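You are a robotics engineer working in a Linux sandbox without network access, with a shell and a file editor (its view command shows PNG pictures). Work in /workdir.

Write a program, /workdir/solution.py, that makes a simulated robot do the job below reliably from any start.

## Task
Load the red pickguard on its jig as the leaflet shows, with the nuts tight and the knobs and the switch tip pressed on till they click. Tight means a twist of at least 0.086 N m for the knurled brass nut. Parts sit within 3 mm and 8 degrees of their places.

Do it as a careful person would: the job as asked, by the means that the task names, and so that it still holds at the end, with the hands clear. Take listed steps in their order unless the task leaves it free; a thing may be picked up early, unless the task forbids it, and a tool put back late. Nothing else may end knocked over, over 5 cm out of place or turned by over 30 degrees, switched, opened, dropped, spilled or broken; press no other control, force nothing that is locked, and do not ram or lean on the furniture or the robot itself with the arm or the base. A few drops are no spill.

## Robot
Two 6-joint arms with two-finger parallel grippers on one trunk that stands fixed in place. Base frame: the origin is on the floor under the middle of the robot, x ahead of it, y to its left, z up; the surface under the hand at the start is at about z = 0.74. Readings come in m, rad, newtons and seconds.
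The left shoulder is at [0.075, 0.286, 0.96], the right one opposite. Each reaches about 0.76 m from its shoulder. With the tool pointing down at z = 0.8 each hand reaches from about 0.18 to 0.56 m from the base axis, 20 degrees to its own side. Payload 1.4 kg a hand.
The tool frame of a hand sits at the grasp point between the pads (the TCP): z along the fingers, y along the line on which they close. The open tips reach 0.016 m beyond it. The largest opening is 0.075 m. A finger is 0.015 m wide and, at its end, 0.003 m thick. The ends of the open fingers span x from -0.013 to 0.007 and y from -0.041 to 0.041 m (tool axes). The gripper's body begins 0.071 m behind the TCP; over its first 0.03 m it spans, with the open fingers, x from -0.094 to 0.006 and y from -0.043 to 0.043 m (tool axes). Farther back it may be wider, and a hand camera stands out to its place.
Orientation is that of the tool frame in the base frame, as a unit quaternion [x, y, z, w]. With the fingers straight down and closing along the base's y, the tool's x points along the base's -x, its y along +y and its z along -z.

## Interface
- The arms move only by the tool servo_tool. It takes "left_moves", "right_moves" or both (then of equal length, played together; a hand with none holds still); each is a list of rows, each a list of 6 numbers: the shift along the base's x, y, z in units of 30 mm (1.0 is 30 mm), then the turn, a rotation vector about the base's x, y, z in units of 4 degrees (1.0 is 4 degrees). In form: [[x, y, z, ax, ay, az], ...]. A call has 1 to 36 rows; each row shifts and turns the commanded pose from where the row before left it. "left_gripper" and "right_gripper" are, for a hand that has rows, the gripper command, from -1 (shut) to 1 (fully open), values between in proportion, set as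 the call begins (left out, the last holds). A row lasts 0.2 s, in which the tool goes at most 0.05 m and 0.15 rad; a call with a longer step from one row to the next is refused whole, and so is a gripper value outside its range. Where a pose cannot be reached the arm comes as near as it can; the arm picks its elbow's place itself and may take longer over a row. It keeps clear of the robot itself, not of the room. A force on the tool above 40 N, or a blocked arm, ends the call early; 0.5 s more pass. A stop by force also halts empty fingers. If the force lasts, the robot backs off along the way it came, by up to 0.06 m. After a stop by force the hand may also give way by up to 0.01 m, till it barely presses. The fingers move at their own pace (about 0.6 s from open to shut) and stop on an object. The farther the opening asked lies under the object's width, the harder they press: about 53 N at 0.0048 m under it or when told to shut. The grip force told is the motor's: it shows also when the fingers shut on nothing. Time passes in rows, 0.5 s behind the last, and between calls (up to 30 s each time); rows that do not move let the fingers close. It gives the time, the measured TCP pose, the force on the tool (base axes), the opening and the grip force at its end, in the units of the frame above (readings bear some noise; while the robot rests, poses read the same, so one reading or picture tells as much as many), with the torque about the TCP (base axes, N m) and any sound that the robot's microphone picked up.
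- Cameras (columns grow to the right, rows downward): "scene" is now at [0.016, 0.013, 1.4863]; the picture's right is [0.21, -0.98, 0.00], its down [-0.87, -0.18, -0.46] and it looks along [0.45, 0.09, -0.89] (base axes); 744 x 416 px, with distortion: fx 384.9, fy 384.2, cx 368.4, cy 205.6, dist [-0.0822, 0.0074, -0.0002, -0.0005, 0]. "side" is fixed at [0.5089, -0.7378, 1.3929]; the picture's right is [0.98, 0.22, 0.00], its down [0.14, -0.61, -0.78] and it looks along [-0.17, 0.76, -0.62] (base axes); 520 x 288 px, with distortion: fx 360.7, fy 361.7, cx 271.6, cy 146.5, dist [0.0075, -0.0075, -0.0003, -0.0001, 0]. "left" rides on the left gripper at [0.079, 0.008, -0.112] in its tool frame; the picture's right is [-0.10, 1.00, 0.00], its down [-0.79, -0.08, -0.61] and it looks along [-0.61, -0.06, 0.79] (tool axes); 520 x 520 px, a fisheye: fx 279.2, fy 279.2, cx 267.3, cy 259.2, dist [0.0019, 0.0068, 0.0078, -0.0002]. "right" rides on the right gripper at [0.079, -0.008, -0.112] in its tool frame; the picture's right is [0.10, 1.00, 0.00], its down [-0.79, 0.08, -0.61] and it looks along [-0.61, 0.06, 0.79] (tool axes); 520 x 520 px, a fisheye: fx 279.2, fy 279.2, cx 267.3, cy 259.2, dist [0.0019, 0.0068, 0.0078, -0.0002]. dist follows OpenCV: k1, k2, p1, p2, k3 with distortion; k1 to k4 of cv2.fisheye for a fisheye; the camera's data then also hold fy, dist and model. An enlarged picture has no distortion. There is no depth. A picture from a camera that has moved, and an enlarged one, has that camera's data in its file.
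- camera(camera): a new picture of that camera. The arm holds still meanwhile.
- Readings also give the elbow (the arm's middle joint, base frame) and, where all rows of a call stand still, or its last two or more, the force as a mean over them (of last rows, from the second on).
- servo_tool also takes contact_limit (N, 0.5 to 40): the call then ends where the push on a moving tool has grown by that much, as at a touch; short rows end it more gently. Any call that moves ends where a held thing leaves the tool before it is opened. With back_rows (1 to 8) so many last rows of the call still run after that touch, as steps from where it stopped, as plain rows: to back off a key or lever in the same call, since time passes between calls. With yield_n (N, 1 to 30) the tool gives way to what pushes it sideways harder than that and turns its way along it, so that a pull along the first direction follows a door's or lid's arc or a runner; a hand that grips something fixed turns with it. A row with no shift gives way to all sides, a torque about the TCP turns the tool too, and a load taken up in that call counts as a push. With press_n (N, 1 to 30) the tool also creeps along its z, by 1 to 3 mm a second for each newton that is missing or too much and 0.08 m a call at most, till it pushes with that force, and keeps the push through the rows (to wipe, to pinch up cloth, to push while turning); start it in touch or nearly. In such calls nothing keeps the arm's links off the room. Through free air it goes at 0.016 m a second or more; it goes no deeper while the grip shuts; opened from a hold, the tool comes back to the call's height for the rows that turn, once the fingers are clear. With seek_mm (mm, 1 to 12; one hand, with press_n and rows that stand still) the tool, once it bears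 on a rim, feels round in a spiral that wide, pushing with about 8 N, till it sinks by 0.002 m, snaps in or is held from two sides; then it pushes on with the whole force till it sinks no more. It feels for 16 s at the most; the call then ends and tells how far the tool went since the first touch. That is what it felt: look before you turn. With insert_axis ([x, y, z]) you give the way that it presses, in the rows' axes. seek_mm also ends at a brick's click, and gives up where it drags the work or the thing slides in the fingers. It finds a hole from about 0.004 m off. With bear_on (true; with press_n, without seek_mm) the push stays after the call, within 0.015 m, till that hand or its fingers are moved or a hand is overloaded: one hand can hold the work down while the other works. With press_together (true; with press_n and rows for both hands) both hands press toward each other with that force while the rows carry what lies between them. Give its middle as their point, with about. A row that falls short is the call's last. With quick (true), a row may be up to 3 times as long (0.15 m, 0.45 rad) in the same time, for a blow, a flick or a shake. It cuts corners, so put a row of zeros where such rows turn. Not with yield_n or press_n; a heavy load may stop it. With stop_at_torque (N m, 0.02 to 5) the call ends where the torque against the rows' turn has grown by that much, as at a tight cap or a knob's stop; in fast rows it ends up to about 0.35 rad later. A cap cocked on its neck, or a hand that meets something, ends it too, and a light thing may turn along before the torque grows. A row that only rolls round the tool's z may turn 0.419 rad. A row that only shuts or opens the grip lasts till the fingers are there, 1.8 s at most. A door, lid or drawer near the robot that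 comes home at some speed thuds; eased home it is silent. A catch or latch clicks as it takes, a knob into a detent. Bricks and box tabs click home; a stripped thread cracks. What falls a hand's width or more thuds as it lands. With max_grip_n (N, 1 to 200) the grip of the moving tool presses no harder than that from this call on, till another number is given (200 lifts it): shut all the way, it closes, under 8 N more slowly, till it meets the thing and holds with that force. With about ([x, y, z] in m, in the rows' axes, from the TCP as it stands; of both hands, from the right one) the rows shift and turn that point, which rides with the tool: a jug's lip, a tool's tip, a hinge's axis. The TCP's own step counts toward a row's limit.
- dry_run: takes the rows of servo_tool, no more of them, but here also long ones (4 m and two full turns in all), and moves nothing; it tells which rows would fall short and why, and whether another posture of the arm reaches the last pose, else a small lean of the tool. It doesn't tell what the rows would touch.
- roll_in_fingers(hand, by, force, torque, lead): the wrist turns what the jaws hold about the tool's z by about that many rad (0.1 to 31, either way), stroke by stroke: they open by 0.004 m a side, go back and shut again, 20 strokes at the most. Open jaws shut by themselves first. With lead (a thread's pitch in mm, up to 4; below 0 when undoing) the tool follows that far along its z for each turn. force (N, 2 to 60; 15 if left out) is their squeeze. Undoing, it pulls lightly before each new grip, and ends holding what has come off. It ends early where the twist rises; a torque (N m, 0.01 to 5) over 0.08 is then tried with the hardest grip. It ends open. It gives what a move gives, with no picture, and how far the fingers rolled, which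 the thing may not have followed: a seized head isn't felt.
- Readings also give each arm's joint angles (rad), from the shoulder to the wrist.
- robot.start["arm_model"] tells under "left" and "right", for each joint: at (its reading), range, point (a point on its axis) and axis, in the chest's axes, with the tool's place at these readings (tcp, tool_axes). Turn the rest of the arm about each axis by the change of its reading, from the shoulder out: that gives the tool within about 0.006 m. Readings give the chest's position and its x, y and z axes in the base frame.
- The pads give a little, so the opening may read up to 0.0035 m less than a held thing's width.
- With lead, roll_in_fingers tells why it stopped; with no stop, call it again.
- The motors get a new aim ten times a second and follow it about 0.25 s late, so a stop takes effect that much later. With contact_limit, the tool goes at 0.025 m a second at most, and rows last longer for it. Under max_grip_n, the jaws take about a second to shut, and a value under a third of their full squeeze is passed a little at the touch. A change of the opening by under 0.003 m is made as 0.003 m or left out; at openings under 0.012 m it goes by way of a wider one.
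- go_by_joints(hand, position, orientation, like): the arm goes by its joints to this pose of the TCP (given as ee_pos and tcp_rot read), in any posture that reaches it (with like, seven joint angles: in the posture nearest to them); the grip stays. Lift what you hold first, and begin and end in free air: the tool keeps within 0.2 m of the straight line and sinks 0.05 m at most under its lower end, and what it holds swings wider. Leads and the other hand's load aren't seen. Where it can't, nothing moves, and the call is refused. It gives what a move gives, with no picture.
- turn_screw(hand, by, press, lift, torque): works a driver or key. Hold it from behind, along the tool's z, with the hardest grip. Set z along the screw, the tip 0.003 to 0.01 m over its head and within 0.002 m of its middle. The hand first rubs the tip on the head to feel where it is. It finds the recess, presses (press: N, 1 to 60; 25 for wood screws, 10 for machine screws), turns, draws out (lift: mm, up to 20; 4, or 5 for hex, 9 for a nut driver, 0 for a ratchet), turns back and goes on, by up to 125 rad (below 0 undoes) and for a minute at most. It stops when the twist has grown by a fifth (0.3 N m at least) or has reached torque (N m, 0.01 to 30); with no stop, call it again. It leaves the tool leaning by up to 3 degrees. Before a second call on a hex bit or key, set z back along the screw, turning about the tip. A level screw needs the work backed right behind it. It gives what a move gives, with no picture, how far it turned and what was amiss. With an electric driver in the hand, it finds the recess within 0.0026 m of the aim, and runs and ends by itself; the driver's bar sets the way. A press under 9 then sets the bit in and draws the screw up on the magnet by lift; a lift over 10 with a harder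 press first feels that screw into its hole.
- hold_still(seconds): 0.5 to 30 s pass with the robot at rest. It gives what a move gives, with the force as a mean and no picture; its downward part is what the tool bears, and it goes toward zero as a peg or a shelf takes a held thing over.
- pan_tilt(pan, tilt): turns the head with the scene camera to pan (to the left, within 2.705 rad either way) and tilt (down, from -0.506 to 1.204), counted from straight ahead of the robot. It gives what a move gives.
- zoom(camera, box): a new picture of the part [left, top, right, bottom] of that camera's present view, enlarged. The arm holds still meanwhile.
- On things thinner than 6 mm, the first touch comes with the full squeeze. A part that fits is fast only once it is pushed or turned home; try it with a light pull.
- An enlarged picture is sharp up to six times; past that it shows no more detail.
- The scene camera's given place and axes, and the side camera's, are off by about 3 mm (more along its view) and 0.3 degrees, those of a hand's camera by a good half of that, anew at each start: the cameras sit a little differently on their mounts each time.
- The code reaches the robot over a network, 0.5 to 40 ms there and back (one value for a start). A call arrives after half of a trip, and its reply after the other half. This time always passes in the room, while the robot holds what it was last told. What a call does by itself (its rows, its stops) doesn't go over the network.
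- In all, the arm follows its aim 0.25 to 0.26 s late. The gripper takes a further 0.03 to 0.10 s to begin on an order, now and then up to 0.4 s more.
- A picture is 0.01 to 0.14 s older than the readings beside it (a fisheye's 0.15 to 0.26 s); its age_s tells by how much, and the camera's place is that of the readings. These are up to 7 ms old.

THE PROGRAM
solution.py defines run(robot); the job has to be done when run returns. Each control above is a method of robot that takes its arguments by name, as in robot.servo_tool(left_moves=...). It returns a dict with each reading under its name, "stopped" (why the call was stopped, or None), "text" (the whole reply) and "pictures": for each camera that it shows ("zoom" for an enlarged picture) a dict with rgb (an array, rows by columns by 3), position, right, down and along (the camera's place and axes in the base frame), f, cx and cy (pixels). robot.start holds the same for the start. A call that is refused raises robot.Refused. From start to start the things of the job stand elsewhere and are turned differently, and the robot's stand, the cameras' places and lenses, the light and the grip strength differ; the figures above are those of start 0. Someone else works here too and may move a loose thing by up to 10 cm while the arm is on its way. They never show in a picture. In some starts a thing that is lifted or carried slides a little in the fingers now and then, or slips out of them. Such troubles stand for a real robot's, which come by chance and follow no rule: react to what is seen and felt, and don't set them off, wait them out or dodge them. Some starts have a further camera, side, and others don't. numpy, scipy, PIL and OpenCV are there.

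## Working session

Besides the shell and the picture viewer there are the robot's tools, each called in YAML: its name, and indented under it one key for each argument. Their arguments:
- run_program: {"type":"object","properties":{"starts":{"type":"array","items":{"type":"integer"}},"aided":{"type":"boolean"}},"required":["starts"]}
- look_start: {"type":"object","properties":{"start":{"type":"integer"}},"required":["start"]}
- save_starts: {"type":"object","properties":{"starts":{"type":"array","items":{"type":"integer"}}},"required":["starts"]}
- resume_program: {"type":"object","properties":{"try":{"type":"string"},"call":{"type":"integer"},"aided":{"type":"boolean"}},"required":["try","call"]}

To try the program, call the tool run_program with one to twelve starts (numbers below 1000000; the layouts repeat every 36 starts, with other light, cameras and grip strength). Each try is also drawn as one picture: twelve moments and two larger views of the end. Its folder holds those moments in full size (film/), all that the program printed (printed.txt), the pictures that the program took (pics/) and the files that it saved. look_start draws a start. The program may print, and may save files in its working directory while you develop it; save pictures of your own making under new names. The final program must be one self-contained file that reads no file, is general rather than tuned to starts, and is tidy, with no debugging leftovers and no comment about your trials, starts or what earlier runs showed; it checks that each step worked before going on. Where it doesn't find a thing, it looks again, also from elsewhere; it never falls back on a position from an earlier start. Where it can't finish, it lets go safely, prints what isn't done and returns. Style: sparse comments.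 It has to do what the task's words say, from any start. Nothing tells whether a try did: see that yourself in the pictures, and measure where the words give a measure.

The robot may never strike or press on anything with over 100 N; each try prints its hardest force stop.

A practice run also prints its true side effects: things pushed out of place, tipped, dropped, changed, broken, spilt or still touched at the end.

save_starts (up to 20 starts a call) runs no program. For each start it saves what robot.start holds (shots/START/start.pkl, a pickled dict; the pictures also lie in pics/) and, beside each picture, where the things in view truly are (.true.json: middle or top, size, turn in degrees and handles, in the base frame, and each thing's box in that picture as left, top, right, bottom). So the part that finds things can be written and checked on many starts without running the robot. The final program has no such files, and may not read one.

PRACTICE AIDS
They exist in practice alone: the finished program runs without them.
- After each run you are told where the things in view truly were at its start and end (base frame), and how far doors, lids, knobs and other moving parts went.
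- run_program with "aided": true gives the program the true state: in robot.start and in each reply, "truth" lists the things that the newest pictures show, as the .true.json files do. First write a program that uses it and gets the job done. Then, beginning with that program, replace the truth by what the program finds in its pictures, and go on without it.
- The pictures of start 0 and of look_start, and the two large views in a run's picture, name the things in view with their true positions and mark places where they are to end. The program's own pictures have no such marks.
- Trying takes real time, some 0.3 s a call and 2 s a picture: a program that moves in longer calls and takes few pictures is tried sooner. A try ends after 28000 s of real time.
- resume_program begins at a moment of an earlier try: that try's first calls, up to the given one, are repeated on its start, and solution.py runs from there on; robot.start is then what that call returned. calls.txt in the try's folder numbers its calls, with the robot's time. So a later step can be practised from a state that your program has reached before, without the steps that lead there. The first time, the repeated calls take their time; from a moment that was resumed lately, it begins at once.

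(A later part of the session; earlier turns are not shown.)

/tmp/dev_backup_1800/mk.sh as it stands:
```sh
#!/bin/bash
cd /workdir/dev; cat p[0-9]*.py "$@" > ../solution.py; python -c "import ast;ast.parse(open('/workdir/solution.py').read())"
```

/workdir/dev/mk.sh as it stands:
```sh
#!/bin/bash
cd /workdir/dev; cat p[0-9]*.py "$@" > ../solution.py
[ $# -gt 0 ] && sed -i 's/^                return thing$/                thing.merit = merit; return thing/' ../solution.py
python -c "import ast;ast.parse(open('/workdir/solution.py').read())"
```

```bash
cd /workdir/dev; cat p4_things.py p3_fit.py p5_find.py; cat t72.py off.py
```

```text
TABLE, JIG_TOP = 0.74, 0.77
POLES = (np.arange(6) - 2.5) * 10.4
COIL_SPOTS = [(82, 34, 90), (22, 34, 90), (-38, 34, 80)]
POT_SPOTS = [(-38, -39, -90), (-83, -49, -90), (-118, -75, -90)]
SWITCH_SPOT = (14, -58, 40)
PEGS = [(116, 78), (120, -46), (-30, -84), (-70, 88)]
GUARD_FACE = np.array([
    [136.8, 87.7], [80.5, 99.3], [-85.7, 99.3], [-85.7, 75.8], [-64, 75.8], [-64, -7.2], [-108.8, -7.2],
    [-138.2, -38.6], [-138.2, -100.5], [24.5, -100.5], [74.6, -62.4], [136.8, -62.4], [136.8, -30.2],
    [119.4, 4.8], [107.1, 4.8], [107.1, 63.9], [136.8, 63.9]])


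def jig_shape():
    marks = [mark(box(296, 220), 0, 1, 6.0), mark(rectangle(-127, -113, 11.3, 86.6), 0, 0, 5.0)]
    marks += [mark(placed(tapered(42.5, 11, 27.1, 4.3), *spot), 0, -1, 3.0) for spot in COIL_SPOTS]
    for spot in POT_SPOTS:
        marks += [mark(placed(ring(12.9, 12)[2:11], *spot), 0, -1, 3.0, closed=False),
                  mark(placed(rectangle(10, 19, -9.5, 9.5), *spot), 0, -1, 3.0, closed=False)]
    marks += [mark(placed(box(40.9, 13), *SWITCH_SPOT), 0, -1, 3.0)] + [mark(ring(7, 16, peg), 5) for peg in PEGS]
    return Shape([], marks, bulk=[prism(box(296, 220), -30, 0)] + [prism(ring(7, 12, peg), 0, 5) for peg in PEGS])


def guard_shape():
    marks = [mark(GUARD_FACE, 2.3, -1, 4.0), mark(placed(box(30, 4.4), *SWITCH_SPOT), 2.3)]
    marks += [mark(placed(stadium(71.8, 19.6, 6), *spot), 2.3, 0, 3.0) for spot in COIL_SPOTS]
    marks += [mark(ring(5.1, 12, spot[:2]), 2.3) for spot in POT_SPOTS]
    pieces = [[0, 1, 2, 3, 16], [4, 5, 14, 15], [5, 6, 7, 8, 9, 10], [5, 10, 11, 12, 13]]
    return Shape([], marks, bulk=[prism(GUARD_FACE[piece], 0, 2.3) for piece in pieces])


def leaflet_shape():
    face = np.array([[0, -211, 0], [153, -211, 261], [153, 211, 261], [0, 211, 0]], float)
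    normal = unit(np.array([-261, 0, 153.0]))
    rim = [row for a, b in zip(face, np.roll(face, -1, 0)) for row in line_samples(a, b, 8.0, 1, normal, normal, 1)]
    depths = (0, 4, 10, 18, 28, 40, 60, 90, 120, 153)
    slices = [[[x, y, z] for x in pair for y in (-211, 211) for z in (-1, x * 261 / 153)] for pair in zip(depths, depths[1:])]
    return Shape([], [np.array(rim)], bulk=slices + [prism(rectangle(153, 200, -211, 211), 0, 261)])


def lying(kind, tilt, period, grips):
    R = rot(np.radians(tilt))
    corners = kind.shape.corners @ R.T
    rest = pose(-np.r_[(corners.min(0) + corners.max(0))[:2] / 2, corners[:, 2].min()], R)
    return Kind("lying " + kind.name, kind.shape.moved(rest), period, kind.colour, grips, kind, rest)


def hollow(outline):
    return mark(outline, 0, -1, face=(0, 0, -1))


def along(*places):
    return [(x, 0) for x in places]


def across(*places):
    return [(0, y) for y in places]


# A grip: directions of closing in degrees, width, height of the fingertips, and places on the part, in mm.
# From a cost of 1 on it only serves to fetch a part that can't be taken otherwise.
Grip = namedtuple("Grip", "directions width tips places cost", defaults=(along(0), 0.0))
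# A kind's colour is in tones against the jig's wood.
# A part that lies is a kind of its own, which a quarter turn makes the upright one.
Kind = namedtuple("Kind", "name shape period colour grips upright rest", defaults=(None, (), None, None))
ROUND, ACROSS, LENGTHWISE = tuple(range(0, 360, 15)), (90, 270), (0, 180)
ASKEW = (60, 75, 105, 120, 240, 255, 285, 300)
MIDDLE, ENDS = along(0, -10, 10), along(0, -10, 10, -18, 18, -25, 25)

JIG = Kind("jig", jig_shape(), 2 * PI)
LEAFLET = Kind("leaflet", leaflet_shape(), 2 * PI)
STAND = Kind("stand", Shape([prism(box(196, 118), -22, -0.5)], step=50), 2 * PI)
BAR = Kind("bar", Shape([prism(box(152, 28), 0, 14)], creases=False, step=4.0), PI)
SLAB = Shape([prism(rectangle(-200, 163, -435, 435), 798, 863)], step=500)
HORN = [(-75, 87.5)]
GUARD = Kind("pickguard", guard_shape(), 2 * PI, None, [Grip((88, 268), 25, -3, HORN), Grip((88, 268), 25, 0.3, HORN, 1.0)])
COIL = Kind("coil", Shape(
    [prism(tapered(42, 10.5, 27, 4.2), 0, 2.5), prism(stadium(64.8, 13.2), 2.5, 16.6), prism(stadium(65.3, 13.6), 16.6, 18)],
    [mark(ring(2.65, 10, (x, 0)), 18.7, 1) for x in POLES], creases=False),
    PI, (-1.1, -0.16, 0.07), [Grip(ACROSS, 14, 11.5, MIDDLE), Grip(LENGTHWISE, 65.6, 11.5, cost=0.3),
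                              Grip(ACROSS, 14, 13.5, ENDS, 1.0), Grip(LENGTHWISE, 65.6, 13.5, cost=1.2),
                              Grip(ASKEW, 21, 13, ENDS, 2.0)])
COVER = Kind("cover", Shape(
    [loft((stadium(70.7, 18.6), 0), (stadium(70.7, 18.6), 17), (stadium(68.7, 16.6), 18.05))],
    [mark(ring(2.57, 10, (x, 0)), 18.05, -1) for x in POLES] + [hollow(stadium(66.4, 14.3))]),
    PI, (-0.02, -0.16, 0.02), [Grip(ACROSS, 18.4, 8, MIDDLE), Grip(LENGTHWISE, 70.4, 8, cost=0.7),
                               Grip(ACROSS, 18.4, 12.5, ENDS, 1.0), Grip(LENGTHWISE, 70.4, 12.5, cost=1.5),
                               Grip(ASKEW, 26, 12, ENDS, 2.0)])
POT = Kind("pot", Shape(
    [lathe((11.8, 0), (11.8, 10.6)), lathe((11.7, 10.6), (11.7, 13.5)), prism(rectangle(6, 18.2, -9.1, 9.1), 8.3, 10.6),
     lathe((4.7, 13.5), (4.7, 21.6), n=16), lathe((2.9, 21.6), (2.9, 34.9), (2.2, 36), n=12)]),
    2 * PI, (-0.5, -0.14, 0.06), [Grip(ROUND[12:], 9.5, 15.3), Grip(ROUND[:12], 9.5, 15.3, cost=0.5), Grip(ROUND, 5.8, 25, cost=1.0)])
SWITCH = Kind("switch", Shape(
    [prism(box(39.7, 11.9), 4, 19.5), prism(box(39.7, 11.9), 19.5, 28.9), prism(box(49.9, 12), 28.9, 29.7),
     prism(box(6.7, 2), 29.7, 36.8), lathe((1.4, 36.8), (1.4, 45.1), (0.5, 45.7), n=10)], bulk=[prism(box(38, 10), 0, 4)]),
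    PI, (-0.5, -0.29, 0.01), [Grip(ACROSS, 12, 24, MIDDLE), Grip(LENGTHWISE, 50, 25, cost=0.5),
                             Grip(ASKEW, 19, 24, along(0, -14, 14), 2.0)])
NUT = Kind("nut", Shape([lathe((7.5, 0), (7.5, 4.4), (7.0, 5))], [mark(ring(4.9, 16), 5), mark(ring(7.0, 28), 5)]),
           0, (-0.58, -0.17, 0.03), [Grip(ROUND, 15, 0.6)])
KNOB = Kind("knob", Shape([lathe((9.5, 0), (9.5, 15.5), (8.25, 17.3), (4, 18.7))],
                          [mark(ring(9.5, 28), 15.5), mark(ring(8.25, 28), 17.3), hollow(ring(3.2, 14))]),
            0, (-0.23, -0.36, 0.05), [Grip(ROUND, 19, 4), Grip(ROUND, 19, 11, cost=1.0)])
TIP = Kind("switch tip", Shape([lathe((5.3, 0), (5.9, 0.7), (5.9, 13.9), (4.8, 15.7), (2.3, 16.9), n=20)],
                                 [hollow(ring(1.7, 10)), hollow(ring(2.5, 10))], step=1.5, creases=False),
           0, (0.06, -0.16, 0.02), [Grip(ROUND, 11.8, 3)])
LYING_TIP = lying(TIP, (0, 90, 0), 2 * PI, [Grip(ACROSS, 11.8, 1, along(0, 2, 4, 6)), Grip(LENGTHWISE, 16.9, 1, cost=1.0),
                                              Grip(ROUND, 18.5, 1, cost=2.0)])
LYING_COIL = lying(COIL, (102, 0, 0), 2 * PI, [Grip(LENGTHWISE, 65.6, 3, across(-2, -4)), Grip(ACROSS, 19, 6, MIDDLE, 0.3)])
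LYING_COVER = lying(COVER, (90, 0, 0), 2 * PI, [Grip(LENGTHWISE, 70.4, 3, across(0, -3)), Grip(ACROSS, 18, 8, MIDDLE, 0.3)])
LYING_KNOB = lying(KNOB, (0, 90, 0), 2 * PI, [Grip(ACROSS, 19, 3, along(0, 2, 4)), Grip(LENGTHWISE, 18.7, 4, cost=1.0)])
NUT_ON_EDGE = lying(NUT, (0, 90, 0), PI, [Grip(ACROSS, 15, 0.6, along(0, 4.4, 5))])
NUT_UPSIDE_DOWN = lying(NUT_ON_EDGE, (0, 90, 0), 0, [Grip(ACROSS, 15, 0.6, along(0, 1)), Grip(ROUND, 15, 0.6, cost=0.3)])._replace(shape=NUT.shape)
PARTS = (COIL, COVER, SWITCH, POT, KNOB, NUT, LYING_TIP, TIP)
FALLEN = (LYING_COIL, LYING_COVER, LYING_KNOB, NUT_ON_EDGE,
          lying(SWITCH, (90, 0, 0), 2 * PI, [Grip(LENGTHWISE, 39.7, 1, across(10, 13))]),
          lying(POT, (88.9, 14.1, 0), 2 * PI, [Grip((9, 189), 9.5, 8, [(-1.7, -1.2)])]),
          lying(POT, (-88.9, 14.1, 0), 2 * PI, [Grip((171, 351), 9.5, 8, [(-1.7, 1.2)])])._replace(name="pot on its other side"))
OVERTURNED = (lying(LYING_COIL, (78, 0, 0), PI, [Grip(LENGTHWISE, 65.6, 3), Grip(ACROSS, 21, 12, MIDDLE, 0.3)]),
              lying(LYING_COVER, (90, 0, 0), PI, [Grip(LENGTHWISE, 70.4, 3), Grip(ACROSS, 18.4, 8, MIDDLE, 0.3)]),
              lying(LYING_KNOB, (0, 90, 0), 0, [Grip(ACROSS, 19, 5), Grip(ROUND, 19, 5, cost=0.3)]),
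              lying(LYING_TIP, (0, 90, 0), 0, [Grip(ACROSS, 11.8, 5), Grip(ROUND, 11.8, 5, cost=0.3)]))
SHINY = (POT.name, SWITCH.name, NUT.name, KNOB.name)
TOPS = {"jig": 0.0, "pickguard": 0.0023, "bar": 0.014}


def part_name(kind):
    return part_name(kind.upright) if kind.upright else kind.name


class Thing:
    def __init__(self, kind, T):
        self.name, self.seat, self.unsure = part_name(kind), None, bool(kind.upright)
        self.become(kind, T)

    def become(self, kind, T):
        self.kind, self.shape, self.pose = kind, kind.shape, T

    def centre(self):
        return apply(self.pose, self.shape.centre)

    def near(self, things, distance):
        return any(norm(thing.centre() - self.centre()) < distance for thing in things)

    def is_propped(self):
        return self.kind.rest is not None and not self.kind.upright


def propped(kind, T):
    """A part that leans on something in a pose of its own. Any narrow place will do to fetch it from there."""
    tilted, grips = lying(kind, np.degrees(rotvec(T[:3, :3])), 2 * PI, []), []
    pts, top = tilted.shape.edges[:, :3] / MM, 2 * tilted.shape.centre[2] / MM
    for tips, direction in product(np.linspace(0.6, max(top - 6, 0.6), 5), ROUND):
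        turn = rot_z(np.radians(direction))
        ahead, aside, height = (pts @ turn).T
        band = ahead[(height > tips) & (np.abs(aside) < 8)]
        if len(band) > 3:
            cost = 2 + 0.02 * (np.ptp(band) + 2 * abs(tips - 0.3 * top))
            grips.append(Grip([direction], np.ptp(band), tips, [turn[:2, 0] * (band.min() + band.max()) / 2], cost))
    return Thing(tilted._replace(name=kind.name, grips=sorted(grips, key=lambda grip: grip.cost)[:70], upright=None), T @ inv(tilted.rest))


FINGER_SIDE = np.array([[7, 16], [-3, 16], [-55, -36], [-94, -48], [-94, -71], [7, -71]], float)


def finger_thickness(x, z):
    return np.interp(16 - z, [0, 25, 60, 87], [3, 8, 27, 27])


def finger_solid():
    inner = [[x, 0, z] for x, z in FINGER_SIDE[[0, 1, 2, 5]]] + [[-55, 0, -71]]
    return Solid(inner + [[7, 3, 16], [-3, 3, 16], [7, 30, -45], [-55, 22, -45], [7, 30, -71]])


FINGER = finger_solid()
PALM = Solid(prism(rectangle(-96, 8, -65, 65), -220, -64))


def hand_hides(eye, pts, opening):
    """Which points, in the tool's axes, lie behind the fingers or the palm."""
    hidden = PALM.hides(eye, pts, 0.002)
    for flip in ([1, 1, 1], [1, -1, 1]):
        shift = [0, opening / 2, 0]
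        hidden |= FINGER.hides(eye * flip - shift, pts * flip - shift, 0.0012)
    return hidden


def hand_points():
    """Points on the hand in mm, and for each how far it moves with the opening."""
    rim = np.vstack([np.linspace(a, b, n, endpoint=False) for a, b, n in zip(
        FINGER_SIDE, np.roll(FINGER_SIDE, -1, 0), (3, 9, 4, 2, 4, 1))] + [[[7, z] for z in (-45, -30, -15, -5, 3, 9, 13)]])
    fingers = [[x, s * y, z, s / 2] for x, z in rim for s in (1, -1) for y in (0, finger_thickness(x, z))]
    body = [[x, y, z, 0] for x in (-94, -60, -27, 6) for y in np.array([-43, -15, 15, 43]) * (1.3 if x > -90 else 1)
            for z in (-71, -101)]
    body += [[x, y, z, 0] for z, r in ((-125, 32), (-165, 42), (-205, 45)) for x, y in ring(r, 8, (-44, 0))]
    body += [[x, y, z, 0] for x in (64, 94) for y in (-22, 0, 22) for z in (-103, -133)] + [[35, 0, -115, 0]]
    return np.array(fingers + body, float)


def finger_edges():
    """The outline of the two dark fingertips when they are fully open."""
    lines = np.array([[-23, 0.33, -4, -4, -0.16, 15], [-2, 0.23, 16, 5, 0.23, 16], [6.1, 0.2, 16, 6.1, 2.2, 16], [6, 3.2, 13, 6, 6.75, -7]])
    return np.array([row for side in (1, -1) for a, b in (lines.reshape(-1, 2, 3) + [0, 37.45, 0]) * [1, side, 1]
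                     for row in line_samples(a, b, 1.0, side, (0, 0, 1), (0, 0, 1), 1)])


HAND, FINGER_EDGES = hand_points(), finger_edges()
FINGERTIP = np.array([0.002, 0.0, 0.016])


def tones(view, blur):
    """Smoothed brightness and two colour differences, on a scale where equal ratios count alike."""
    cache = view.__dict__.setdefault("tones", {})
    if blur not in cache:
        image = np.log(cv2.GaussianBlur(view.rgb.astype(np.float32), (0, 0), blur) + 25)
        mix = np.array([[0.33, 0.42, 0.25], [0.8, 0, -0.8], [0.5, -1.0, 0.5]], np.float32)
        cache[blur] = cv2.transform(image, mix)
    return cache[blur]


def image_edges(view, C, samples):
    """Pixels and inward image normals of edge samples whose frame lies at C in the camera's."""
    uv = view.pixels(apply(C, samples[:, :3]))
    along = view.pixels(apply(C, samples[:, :3] + 1e-4 * samples[:, 3:6])) - uv
    along /= np.maximum(np.linalg.norm(along, axis=1, keepdims=True), 1e-9)
    return uv, np.c_[along[:, 1], -along[:, 0]]


def contrast(gradient, polarity):
    plain = np.sqrt((gradient ** 2).sum(-1))
    return np.where(polarity == 0, plain, np.maximum(gradient[..., 0] * polarity, 0))


def find_edges(view, uv, normal, polarity, reach):
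    """How far along each normal the best edge lies, and its strength from 0 to 1."""
    step = max(1.0, reach / 10)
    blur = 0.7 if step < 1.3 else 1.5 if step < 2.6 else 3.0
    offsets = np.arange(-np.ceil(reach / step) - 2, np.ceil(reach / step) + 3) * step
    line = uv[:, None] + normal[:, None] * offsets[:, None]
    side = normal[:, None, ::-1] * [1.2, -1.2] * step
    profile = sum(view.sample(line + k * side, tones(view, blur)) for k in (-1, 0, 1)) / 3
    response = contrast(profile[:, 2:] - profile[:, :-2], polarity[:, None])
    left, middle, right = response[:, :-2], response[:, 1:-1], response[:, 2:]
    strength = middle / (middle + 0.08)
    merit = strength * np.exp(-0.7 * (offsets[2:-2] / reach) ** 2) * ((middle >= left) & (middle > right))
    rows, best = np.arange(len(uv)), merit.argmax(1)
    a, b, c = left[rows, best], middle[rows, best], right[rows, best]
    fraction = np.clip(0.5 * (a - c) / np.minimum(a - 2 * b + c, -1e-6), -0.5, 0.5)
    return offsets[2:-2][best] + fraction * step, strength[rows, best] * (merit[rows, best] > 0)


def nudge(x):
    return pose(x[:3], rot(x[3:]))


def difference(A, B):
    """The small motion, in A's axes, that leads from A to B."""
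    D = inv(A) @ B
    return np.r_[D[:3, 3], rotvec(D[:3, :3])]


Fit = namedtuple("Fit", "pose support count info")


def fit_pose(views, edges, start, prior, sigma, reaches=(10, 6, 4, 2.5, 2.5), scatter=3.0):
    """Moves a pose till its edges lie on those in the pictures, held near prior by sigma.

    edges(view, pose) gives the samples that can be seen; sigma is in the prior's axes."""
    T = start
    stiffness = np.diag(1 / np.array(sigma, float) ** 2) if np.ndim(sigma) == 1 else sigma
    support, count, info = 0.0, 0, np.zeros((6, 6))
    for reach in reaches:
        found = []
        for view in views:
            samples = edges(view, T)
            uv, normal = image_edges(view, inv(view.T) @ T, samples)
            keep = view.inside(uv, 3)
            if keep.sum() > 3:
                samples, uv, normal = samples[keep], uv[keep], normal[keep]
                offset, strength = find_edges(view, uv, normal, samples[:, 6], reach)
                C = inv(view.T) @ T
                slopes = [((view.pixels(apply(C @ nudge(d), samples[:, :3])) - uv) * normal).sum(1) / 1e-5
                          for d in np.eye(6) * 1e-5]
                found.append(np.column_stack([offset, strength] + slopes))
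        if not found:
            break
        found = np.vstack(found)
        offset, strength, J = found[:, 0], found[:, 1], found[:, 2:]
        pull, x = difference(T, prior), np.zeros(6)
        for width in reach * np.array([1.0, 0.6, 0.4, 0.3, 0.25, 0.25]):
            weight = strength ** 2 / (1 + ((offset - J @ x) / width) ** 2) ** 2 / (scatter * reach * 0.15) ** 2
            info = (J * weight[:, None]).T @ J
            x = np.linalg.solve(info + stiffness, J.T @ (weight * offset) + stiffness @ pull)
        T = T @ nudge(x)
        fair = np.maximum(1.0, 0.00025 * np.linalg.norm(J[:, :3], axis=1))
        support, count = float(np.mean(strength * np.exp(-0.5 * ((offset - J @ x) / fair) ** 2))), len(found)
    return Fit(T, support, count, info)


def edge_maps(view, cell):
    """Coarse maps of edge strength for 16 directions: unsigned ones, then signed ones."""
    cache = view.__dict__.setdefault("maps", {})
    if cell not in cache:
        small = cv2.resize(tones(view, 0.7), None, fx=1 / cell, fy=1 / cell, interpolation=cv2.INTER_AREA)
        gx, gy = (cv2.Sobel(small, cv2.CV_32F, *d, scale=0.25) for d in ((1, 0), (0, 1)))
        along = [gx * np.cos(a) + gy * np.sin(a) for a in np.arange(16) * PI / 8]
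        plain = [np.sqrt((g ** 2).sum(-1)) for g in along[:8]]
        maps = [plain[i] - 0.7 * plain[(i + 4) % 8] for i in range(8)] * 2
        maps += [g[..., 0] - 0.7 * np.abs(along[(i + 4) % 16][..., 0]) for i, g in enumerate(along)]
        maps = np.maximum(np.array(maps, np.float32), 0)
        cache[cell] = maps / (maps + 0.1)
    return cache[cell]


def shift_scores(view, T, samples, cell, span):
    """How well the edges match when their image is shifted by up to span cells."""
    uv, normal = image_edges(view, inv(view.T) @ T, samples)
    maps = edge_maps(view, cell)
    layer = np.round(np.arctan2(normal[:, 1], normal[:, 0]) * 8 / PI + 8 * (samples[:, 6] < 0)).astype(int) % 16
    layer += 16 * (samples[:, 6] != 0)
    total, size = np.zeros((2 * span + 1,) * 2, np.float32), 2 * span + 1
    for k, (u, v) in zip(layer, np.round((uv + 0.5) / cell - 0.5).astype(int) - span):
        u0, v0 = max(u, 0), max(v, 0)
        patch = maps[k, v0:max(v + size, 0), u0:max(u + size, 0)]
        total[v0 - v:v0 - v + patch.shape[0], u0 - u:u0 - u + patch.shape[1]] += patch
    return total / max(len(samples), 1)


def out_of_view(view, pts, things):
    """Which points lie behind these things or the robot."""
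    eye = view.T[:3, 3]
    hidden = SLAB.hides(eye, pts)
    for thing in things:
        back = inv(thing.pose)
        hidden |= thing.shape.hides(apply(back, eye), apply(back, pts), -0.0003 if thing.kind is JIG else -0.00005)
    if view.tool is not None:
        back = inv(view.tool)
        hidden |= hand_hides(apply(back, eye), apply(back, pts), view.width)
    return hidden


def visible_edges(view, thing, T, others):
    """The thing's edge samples at pose T that neither the other things nor the hand hide."""
    edges = thing.shape.edges[thing.shape.shown(apply(inv(T), view.T[:3, 3]))]
    edges = edges[view.inside(view.project(apply(T, edges[:, :3])), -30)]
    return edges[~out_of_view(view, apply(T, edges[:, :3]), [other for other in others if other is not thing])]


def by_its_board(view, pot, things, span):
    """A pot's pose, turned about the shaft to where the brown of its board shows; a hidden board keeps its heading."""
    grid = np.mgrid[-22:22:0.4, -22:22:0.4].reshape(2, -1).T
    grid = grid[np.abs(np.linalg.norm(grid, axis=1) - 17) < 4.5]
    pts = apply(pot.pose, raised(grid, 10.7) * MM)
    seen = ~out_of_view(view, pts, [pot] + things) & view.inside(view.project(pts))
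    if not seen.any():
        return pot.pose
    miss = (view.sample(view.project(pts[seen]), tones(view, 0.7)) - view.arm.wood - (-0.6, 0.04, 0.09)) / (0.45, 0.12, 0.04)
    brown, (x, y) = np.exp(-0.5 * (miss ** 2).sum(1)) - 0.35, grid[seen].T
    turns = np.arange(-span, span, 0.01)
    scores = [brown[(np.abs(x * c + y * s - 12) < 6.2) & (np.abs(y * c - x * s) < 9.1)].sum() for c, s in zip(np.cos(turns), np.sin(turns))]
    return pot.pose @ pose(R=rot_z(turns[np.argmax(scores - 8 * np.abs(turns))]))


def carried(edges, T):
    return np.c_[apply(T, edges[:, :3]), edges[:, 3:6] @ T[:3, :3].T, edges[:, 6]]


def best_shift(view, poses, edges, reach, cell=3):
    """The best match of one of these poses, slid along its level by up to reach; with its score."""
    best = (-1.0, None)
    for T in poses:
        samples = edges(view, T)
        if len(samples) < 8:
            continue
        middle = apply(T, samples[:, :3].mean(0))
        span = int(reach * view.f[0] / norm(middle - view.T[:3, 3]) / cell) + 1
        scores = cv2.GaussianBlur(shift_scores(view, T, samples[::1 + len(samples) // 250], cell, span), (0, 0), 0.7)
        row, column = np.unravel_index(scores.argmax(), scores.shape)
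        if scores[row, column] > best[0]:
            there = view.on_plane(view.project(middle) + cell * np.array([column - span, row - span]), middle[2])
            best = (float(scores[row, column]), shifted(T, there - middle))
    return best


def turned(T, angle, about):
    return pose(about, rot_z(angle)) @ pose(-np.asarray(about)) @ T


def world_prior(T, shift, turn):
    """Stiffness in a pose's own axes for errors of these sizes along and about the base's."""
    R = np.kron(np.eye(2), T[:3, :3])
    return R.T @ np.diag(1 / np.r_[shift, turn] ** 2) @ R


def fit_thing(view, thing, others, sigma, reaches, start=None):
    start = thing.pose if start is None else start
    return fit_pose([view], lambda view, T: visible_edges(view, thing, T, others), start, start, sigma, reaches)
from off import *
ims=[]
for run,a,b,name,pt in (('039_start108',343,346,'cover',(0.443,-0.264)),('039_start89',157,160,'coil',(0.6,0.22))):
    R,job=state(run,a); views=[view_at(R,job,c) for c in (a,b)]
    t=min((t for t in job.loose if t.name==name),key=lambda t:m.norm(t.centre()[:2]-pt)); t.pose=m.flat_pose(pt[0]+0.02,pt[1]-0.01,0.74 if name=='cover' else 0.77,0)
    t0=time.time(); f,s=job.at_rest(views[0],t,0.05); t1=time.time(); r,s=job.any_way(views,t,0.05,f); print(t1-t0,time.time()-t1,m.colour_misfit(views[0],r,views[0].arm.wood))
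    print('\n'.join(l for l in m.LINES if 'at_rest' in l or 'any_way' in l)); m.LINES.clear()
    ims+=[drawn(v,[r]) for v in views]
    t.become(r.kind,r.pose); t0=time.time(); leg=job.fetch(t); print(time.time()-t0,leg and (leg.arm.side,leg.width,leg.cost,leg.grasp.round(3).tolist()))
mont(ims,4,'/workdir/pics/a.png')
from fake import *
from mont import mont
import time
m=load_solution()
def state(run,call):
    R=Replay(run); m.TAP=m.Tap(R); m.LINES.append(''); job=m.Job(m.TAP); m.restore(job,R.d['saved'][max(k for k in R.d['saved'] if k<=call)]); return R,job
def view_at(R,job,c):
    name,kw,r=R.d['log'][c-1]; v=m.View(dict(list(r['pictures'].values())[0],rgb=cv2.imread(R.pic[c])[:,:,::-1]))
    if kw['camera']=='scene': v.T=job.scene_error@v.T; return v
    arm=job.arms[kw['camera']=='right']; arm.drift=np.eye(4)
    for n,k,r in R.d['log'][max(c-4,0):c]:
        if arm.side+'_ee_pos' in r: arm.read(r)
    v.arm,v.width,v.q,v.play=arm,arm.width,arm.q,arm.play; arm.place_view(v); return v
def drawn(v,things,others=(),size=450):
    im=cv2.resize(np.ascontiguousarray(v.rgb[:,:,::-1]),None,fx=size/v.w,fy=size/v.w,interpolation=cv2.INTER_AREA)
    for j,t in enumerate(things):
        for u in (v.project(m.apply(t.pose,m.visible_edges(v,t,t.pose,list(others))[:,:3]))+0.5)*size/v.w-0.5:
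            cv2.circle(im,(int(u[0]*16),int(u[1]*16)),14,[(0,255,0),(255,0,255),(0,0,255)][j%3],-1,cv2.LINE_AA,4)
    return im
```

```bash
cd /workdir/dev; ./mk.sh d_log.py d_spy.py d_main.py; timeout 500 python t72.py 2>&1 | cut -c1-400
```

```text
1.1418640613555908 10.084522008895874 0.044140532064100624
0 0    at_rest (0) cover [443.4, -264.2, 749.3] tilt 0 sup 0.56
0 0    at_rest (0) cover [443.3, -264.2, 750.8] tilt 0 sup 0.54
0 0    any_way (0) PROPPED cover [441.5, -262.8, 759.1] tilt 16 sup 0.74
2.370640754699707 ('right', np.float64(0.021867309422549833), np.float64(2.5857421280323605), [[-0.966, -0.259, 0.0, 0.001], [-0.259, 0.966, 0.0, 0.0], [0.0, 0.0, -1.0, 0.023], [0.0, 0.0, 0.0, 1.0]])
1.3689892292022705 14.689390659332275 5.783311984800905
0 0    at_rest (0) lying lying coil [601.9, 222.5, 779.1] tilt 0 sup 0.47
0 0    at_rest (0) lying lying coil [603.9, 221.5, 771.7] tilt 0 sup 0.39
0 0    any_way (0) PROPPED coil [607.9, 219.2, 774.9] tilt 126 sup 0.46
1.0251424312591553 ('left', np.float64(0.006500133274964861), np.float64(2.4797707642420552), [[0.253, -0.966, 0.054, 0.0], [-0.945, -0.259, -0.201, 0.003], [0.208, 0.0, -0.978, 0.031], [0.0, 0.0, 0.0, 1.0]])
```

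```bash
cd /workdir/dev; cat p7_plan.py
```

```text
CELL = 0.001
MAP_LOW, MAP_SIZE = np.array([0.0, -0.75]), (1000, 1600)
SLAB_LOW, SLAB_HIGH = np.array([-0.3, -0.435, 0.798]), np.array([0.163, 0.435, 0.863])
HAND_FAR = np.linalg.norm(HAND[:, [0, 2]] - [2, 16], axis=1) * MM
LEANS = np.radians([-40, -30, -22, -12, 0, 12, 22, 32, 42, 50, 55, 59])
HOVER = 0.028


def map_cells(xy):
    return np.round((np.asarray(xy)[..., :2] - MAP_LOW) / CELL).astype(np.int32)


class Relief:
    """The heights of all that stands on the table, and copies of them that are widened by some mm."""

    def __init__(self, ground, things):
        self.heights = ground.copy()
        for thing in things:
            for solid in thing.shape.solids:
                corners = apply(thing.pose, solid.corners)
                cells = map_cells(corners)
                low = np.clip(cells.min(0), 0, MAP_SIZE)
                patch = self.heights[low[0]:cells[:, 0].max() + 1, low[1]:cells[:, 1].max() + 1]
                if patch.size:
                    mask = cv2.fillConvexPoly(np.zeros(patch.shape, np.uint8), cv2.convexHull((cells - low)[:, ::-1].astype(np.int32)), 1)
                    patch[mask > 0] = np.maximum(patch[mask > 0], corners[:, 2].max())
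        self.widened = {}

    def height(self, pts, spread):
        if spread not in self.widened:
            self.widened[spread] = cv2.dilate(self.heights, cv2.getStructuringElement(cv2.MORPH_ELLIPSE, (2 * spread + 1,) * 2))
        cells = np.clip(map_cells(pts), 0, np.array(MAP_SIZE) - 1)
        return self.widened[spread][cells[..., 0], cells[..., 1]]

    def room(self, tools, opening, spread=2):
        """How far each of these hands could sink before it comes too near to anything."""
        pts = hand_in(tools, opening)
        near = HAND_FAR < 0.045
        gaps = [pts[:, part, 2] - self.height(pts[:, part], s) - 0.05 * np.maximum(HAND_FAR[part] - 0.012, 0)
                for part, s in ((near, spread), (~near, spread + 6))]
        return np.minimum(gaps[0].min(1), gaps[1].min(1))


def hand_in(tools, opening):
    pts = np.einsum("nij,pj->npi", tools[:, :3, :3], HAND[:, :3] * MM) + tools[:, None, :3, 3]
    return pts + (np.reshape(opening, (-1, 1)) * HAND[:, 3])[..., None] * tools[:, None, :3, 1]


def body_gap(arm, tools, opening):
    """Distance from the robot's own platform, shoulder and upper arm, by the worse of the true pose and the read one."""
    def from_line(pts, a, b):
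        along = np.clip(((pts - a) * (b - a)).sum(-1) / ((b - a) ** 2).sum(-1), 0, 1)
        return np.linalg.norm(pts - a - along[..., None] * (b - a), axis=-1)

    def gaps_of(poses, q, openings):
        pts, root = hand_in(poses, openings), ARM_ROOT[arm.side]
        outside = np.maximum(SLAB_LOW - pts, pts - SLAB_HIGH)
        slab = np.linalg.norm(np.maximum(outside, 0), axis=-1) + np.minimum(outside.max(-1), 0)
        ahead = np.c_[np.cos(q[:, 0]), np.sin(q[:, 0]), np.zeros(len(q))][:, None]
        shoulder, lean = root + 0.02 * ahead, q[:, 1, None, None]
        elbow = shoulder + UPPER * (np.sin(lean) * ahead + np.cos(lean) * [0, 0, 1])
        limbs = np.minimum(from_line(pts, root - [0, 0, 0.1], root - [0, 0, 0.04]) - 0.052, from_line(pts, shoulder, elbow) - 0.046)
        return np.minimum(slab, limbs).min(1)

    opening, gaps = np.broadcast_to(opening, len(tools)), np.full(len(tools), 0.1)
    q, near = np.nan_to_num(arm.rough_joints(tools)), np.flatnonzero(tools[:, 0, 3] < 0.38)
    gaps[near] = gaps_of(tools[near], q[near], opening[near])
    near = np.flatnonzero((gaps > 0) & (gaps < 0.035))
    if len(near):
        gaps[near] = np.minimum(gaps[near], gaps_of(np.array([fk(arm.side, row) for row in q[near]]), q[near], opening[near]))
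    return gaps


TUCKED = ([0.35, 1.55, 1.0], [0.0, 1.55, 1.4])
PARKED = {"left": np.array([1.9, 0.2, 1.55, 1.39, 0, 0]), "right": np.array([-1.9, 0.2, 1.55, 1.39, 0, 0])}


def finger_pose(point, direction, lean):
    """The tool's pose with its lowest corner at point's height and the fingertips' middle over point."""
    R = rot_y(-lean) @ DOWN
    side = np.c_[FINGER_SIDE[:, 0], np.zeros(len(FINGER_SIDE)), FINGER_SIDE[:, 1]] @ R.T
    rim = np.vstack([np.linspace(side[i - 1], side[i], 60) for i in range(3)])
    tip = rim[rim[:, 2] < rim[:, 2].min() + 3.5]
    turn = rot_z(direction - PI / 2)
    return pose(point - turn @ [(tip[:, 0].min() + tip[:, 0].max()) / 2, 0, tip[:, 2].min()] * MM, turn @ R)


Grasps = namedtuple("Grasps", "poses widths costs")


def grasps_of(kind, awkward):
    """Tool poses in the axes of a part."""
    # The pickguard's horn needs a hand that leans, so that the pads lie on its straight edges.
    rows, (best, weight) = [], (0.42, 4.0) if kind is GUARD else (-0.05, 1.4 if kind is NUT else 0.8)
    for grip in kind.grips:
        for direction, place, lean in product(np.radians(grip.directions), grip.places, LEANS):
            cost = grip.cost + 0.01 * norm(np.subtract(place, grip.places[0])) + weight * (lean - best) ** 2
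            far_out = not -0.53 < lean < 0.88
            if awkward or (grip.cost < 1 and not far_out):
                # Leaning back, the heels of the pads would catch a pot's body.
                heel = 7 * max(-np.sin(lean), 0) * (kind is POT)
                rows.append((finger_pose(np.r_[place, grip.tips + heel] * MM, direction, lean), grip.width * MM, cost + 0.7 * far_out))
    return Grasps(*map(np.array, zip(*rows)))


def gape(width):
    return np.minimum(width + np.minimum(0.005 + width / 2, 0.014), FULL_OPENING)


def stretch(q):
    """How near the elbow is to straight, where small moves come out badly."""
    return np.maximum(1.0 - q[..., 2], 0) + 10 * np.maximum(0.66 - q[..., 2], 0)


def blind(tools, rise):
    """Whether the robot's platform hides the place of the fingertips from the camera of a hand this much higher."""
    tips, sights = tools[:, :3, :3] @ FINGERTIP + tools[:, :3, 3], tools[:, :3, :3] @ (CAMERA_PLACE - FINGERTIP) + [0, 0, rise]
    share = np.minimum((SLAB_HIGH[2] - tips[:, 2]) / np.maximum(sights[:, 2], 0.001), 1)
    return (np.abs(tips + share[:, None] * sights)[:, :2] < SLAB_HIGH[:2] + 0.012).all(1)


def ease(arm, tools, openings, relief, rise=HOVER):
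    """The cost of bringing the hand down to each of these poses; infinite where it can't be done."""
    shape = tools.shape[:-2]
    tools, opening = tools.reshape(-1, 4, 4), np.broadcast_to(openings, shape).ravel()
    above = pose((0, 0, rise)) @ tools
    q = arm.rough_joints(tools)
    margin = np.minimum(joint_margin(q), joint_margin(arm.rough_joints(above)))
    cost = np.full(len(tools), np.inf)
    for chunk in np.array_split(np.flatnonzero(margin > 0.035), 1 + len(tools) // 4000):
        chunk = chunk[relief.room(tools[chunk], opening[chunk]) > -0.0005]
        gap = np.minimum(body_gap(arm, tools[chunk], opening[chunk]), body_gap(arm, above[chunk], opening[chunk])) - arm.wary
        tight = relief.room(tools[chunk], opening[chunk], 6) < -0.0005
        cost[chunk] = (np.where(gap > 0.005, 0, np.inf) + 40 * np.maximum(0.02 - gap, 0) + 0.6 * tight
                       + blind(tools[chunk], rise) + 5 * np.maximum(0.2 - margin[chunk], 0) + 2 * stretch(q[chunk]))
    return cost.reshape(shape)


Leg = namedtuple("Leg", "arm grasp width cost goal final")


def plan_legs(arms, grasps, start, goals, spots, relief, last=None, depth=3):
    """The cheapest first carry on the way from start to one of the goals, by way of spots on the table.

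    last(arm, grasps) gives an extra cost for each goal and grasp of the final carry."""
    def costs(poses):
        return np.array([ease(arm, poses[:, None] @ grasps.poses, gape(grasps.widths), relief) for arm in arms])

    at_start = costs(start[None])[:, 0]
    if not np.isfinite(at_start).any():
        return None
    useful = np.isfinite(at_start).any(0) | (grasps.costs < 1.2)
    at_start, grasps = at_start[:, useful], Grasps(*(column[useful] for column in grasps))
    at_goal = costs(goals) + (np.array([last(arm, grasps) for arm in arms]) if last else 0)
    finish = at_goal.min(1) + grasps.costs + grasps.costs ** 2
    direct = at_start + finish
    a, g = np.unravel_index(direct.argmin(), direct.shape)
    best = (direct[a, g], Leg(arms[a], *(column[g] for column in grasps), goals[at_goal[a, :, g].argmin()], True))
    if best[0] > 1.0 and len(spots):
        at_spot = costs(spots) + 0.5 * grasps.costs
        remaining = (at_spot + finish[:, None]).min((0, 2))
        for _ in range(depth - 2):
            onward = (at_spot + remaining[:, None]).min(1)
            remaining = np.minimum(remaining, 1.2 + (at_spot + onward[:, None]).min((0, 2)))
        total = 1.2 + at_start[:, None] + at_spot + remaining[:, None]
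        a, s, g = np.unravel_index(total.argmin(), total.shape)
        if total[a, s, g] < best[0]:
            best = (total[a, s, g], Leg(arms[a], *(column[g] for column in grasps), spots[s], False))
    return best[1] if np.isfinite(best[0]) else None


def random_tools(n, most_lean):
    tools = np.tile(np.eye(4), (n, 1, 1))
    angles = np.random.default_rng(1).uniform([-PI, 0, -PI], [PI, most_lean, PI], (n, 3))
    tools[:, :3, :3] = Rotation.from_euler("ZYZ", angles).as_matrix() @ DOWN
    return tools


def slides(arms, thing, relief, edge):
    """The shifts that keep a part on the bench and clear of the rest, each with the cost of grasping it there."""
    T, grasps = thing.pose, grasps_of(thing.kind, False)
    outline, lengths = apply(T, thing.shape.edges[::3, :3]), np.arange(0, 0.09, 0.005)
    for way in raised(ring(1, 24), 0):
        crowd = (np.abs(relief.height(outline + lengths[:, None, None] * way, 3) - relief.height(T[:3, 3], 0)) > 0.002).mean(1)
        inside = T[0, 3] + lengths * way[0] > min(edge + 0.05, T[0, 3]) - 0.001
        free = np.cumprod(inside & (crowd <= np.minimum.accumulate(crowd) + 0.02)).sum()
        for length in lengths[4:free:3]:
            end = shifted(T, length * way)
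            tools = np.array([turned(end, a, end[:3, 3]) for a in (-0.3, 0, 0.3)])[:, None] @ grasps.poses
            grasping = np.min([ease(arm, tools, gape(grasps.widths), relief) + grasps.costs for arm in arms], (0, 2))
            far = min(norm((end[:3, 3] - ARM_ROOT[arm.side])[:2]) for arm in arms)
            yield np.minimum(grasping, 3).mean() + 8 * max(far - 0.56, 0) + 3 * length, length * way


def hooks(arm, thing, own, way):
    """Poses of the shut hand, sunk in behind a part; how deep each catches it, and how far off its middle."""
    tools, rng = random_tools(60000, 1.3), np.random.default_rng(3)
    corners, side = apply(thing.pose, thing.shape.corners), np.cross([0, 0, 1], way)
    aside = rng.uniform(-0.4, 0.4, len(tools)) * np.ptp(corners @ side)
    behind = rng.uniform(-0.6, 1, len(tools)) * (np.ptp(corners @ way) / 2 + 0.016)
    tools[:, :3, 3] = thing.centre() + np.outer(aside, side) - np.outer(behind, way) - tools[:, :3, :3] @ FINGERTIP
    keep = np.flatnonzero(joint_margin(arm.rough_joints(tools)) > 0)[:5000]
    tools, aside = tools[keep], aside[keep]
    tools[:, 2, 3] -= np.minimum(own.room(tools, 0, 1), own.room(pose(0.002 * way) @ tools, 0, 1)) - 0.0005
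    depth = -own.room(pose(0.012 * way) @ tools, 0, 1)
    return tools[depth > 0.001], depth[depth > 0.001], np.abs(aside[depth > 0.001])


def plan_slide(arms, thing, relief, edge):
    """The arm, the pose in which its shut fingers catch behind a part, how deep, and the shift that brings it within reach."""
    own, options = Relief(np.full_like(relief.heights, apply(thing.pose, thing.shape.corners)[:, 2].min()), [thing]), []
    for rank, (cost, shift) in enumerate(sorted(slides(arms, thing, relief, edge), key=lambda option: option[0])[:40]):
        if options and rank > 7:
            break
        for arm in arms:
            tools, depth, aside = hooks(arm, thing, own, unit(shift))
            along_way = np.array([pose(s * shift) for s in (0, 0.5, 1.1)])[:, None] @ tools
            costs = cost + ease(arm, along_way, 0.0, relief).max(0) + 0.004 / depth + 50 * aside + tools[:, 2, 2]
            if np.isfinite(costs).any():
                options.append((costs.min(), arm, tools[costs.argmin()], depth[costs.argmin()], shift))
    if not options:
        raise Failed("the %s is out of reach" % thing.name)
    return min(options, key=lambda option: option[0])[1:]


def longest_stroke(arms, axis, opening, relief, near, failures):
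    """The arm, first pose and angle of the longest clockwise turn of the fingertips about a point."""
    angles, options, rng = np.arange(0, -4 * PI, -0.07), [], np.random.default_rng(failures)
    for lean in np.radians([0, 12, 22, 32, 42]):
        first = finger_pose(axis, 0.0, lean)
        tools = np.array([turned(first, a, axis) for a in angles])
        for arm in arms:
            q = arm.rough_joints(tools)
            free = np.isfinite(ease(arm, tools, opening, relief, 0.006)) & (joint_margin(q) > 0.07)
            for start, end in np.flatnonzero(np.diff(np.r_[0, free, 0])).reshape(-1, 2):
                merit = 0.4 * (arm is near) - 1.5 * lean + rng.uniform(0, 0.5 * failures) - angles[end - 1]
                options += [(merit + angles[i] - 10 * stretch(q[i]), arm, tools[i], angles[i] - angles[end - 1]) for i in range(start, end - 12)]
    if not options:
        raise Failed("no hand can turn the nut")
    return max(options, key=lambda option: option[0])[1:]


def route(arm, goal, relief, opening, load=None):
    """Joint values from where the arm is to goal, over whatever stands between; load is points in the tool's axes."""
    def lifted(q, rise, pulls=(0.0, 0.3, -0.5, 0.8)):
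        T = arm.tool(q)
        inward, least = unit(np.r_[ARM_ROOT[arm.side][:2] - T[:2, 3], 0]), min(gap(q, q), 0.012) - 0.001
        for aside in [inward * pull for pull in pulls] + [[0.6, 0, 0], [1.2, 0, 0]]:
            raised_q = arm.rough_joints(shifted(T, rise * np.add(aside, [0, 0, 1]))) - arm.rough_joints(T) + q
            if joint_margin(raised_q) > 0.02 and gap(q, raised_q) > least:
                return raised_q
        return q

    def passed(a, b):
        return np.array([arm.tool(a + (b - a) * s) for s in np.linspace(0, 1, int(np.abs(b - a).max() / 0.025) + 2)])

    def gap(a, b):
        return body_gap(arm, passed(a, b), opening).min()

    def spare(a, b):
        tools = passed(a, b)
        near_end = np.linalg.norm(tools[:, None, :2, 3] - ends, axis=-1).min(1) < 0.012
        room = 2 * body_gap(arm, tools, opening).min()
        for part, spread in ((tools[near_end], 1), (tools[~near_end], 8)):
            room = min(room, relief.room(part, opening, spread).min(initial=1))
            if load is not None:
                pts = np.einsum("nij,pj->npi", part[:, :3, :3], load) + part[:, None, :3, 3]
                room = min(room, (pts[..., 2] - relief.height(pts, spread)).min(initial=1))
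        return room

    def ways():
        for rise in (0, 0.012, 0.025, 0.045, 0.07, 0.1, 0.14):
            yield [lifted(arm.q, rise), lifted(goal, rise)]
        lifts = ((0.025, (0, 0.3, -0.5)), (0.07, (0, 0.3, -0.5)), (0.14, (0, 0.3, -0.5)), (0.05, (1.5, 0)), (0.1, (1, 0)))
        for (rise, pulls), tuck in product(lifts, TUCKED):
            a, b = lifted(arm.q, rise, pulls), lifted(goal, rise, pulls)
            first, last = (np.r_[q[0], tuck, q[4:]] for q in (a, b))
            yield from ([a, b], [a, (first + last) / 2, b], [a, first, last, b])

    ends, best = np.array([arm.tool()[:2, 3], arm.tool(goal)[:2, 3]]), (-np.inf, None)
    given = min(spare(arm.q, arm.q), spare(goal, goal))
    for way in ways():
        room = min(spare(a, b) for a, b in zip(way, way[1:]))
        if room > best[0] + 0.001 and min(spare(arm.q, way[0]), spare(way[-1], goal)) > min(given, 0.004) - 0.002:
            best = (room, way)
        if best[0] > 0.012:
            break
    if best[0] < 0:
        raise Failed("there is no clear way for the %s arm" % arm.side)
    stops = [arm.q] + best[1] + [goal]
    return [q for a, b in zip(stops, stops[1:]) if np.abs(b - a).max() > 1e-4
            for q in eased(a, b, arm.side, float(np.clip(gap(a, b), 0.007, 0.035)))] or [goal]
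```

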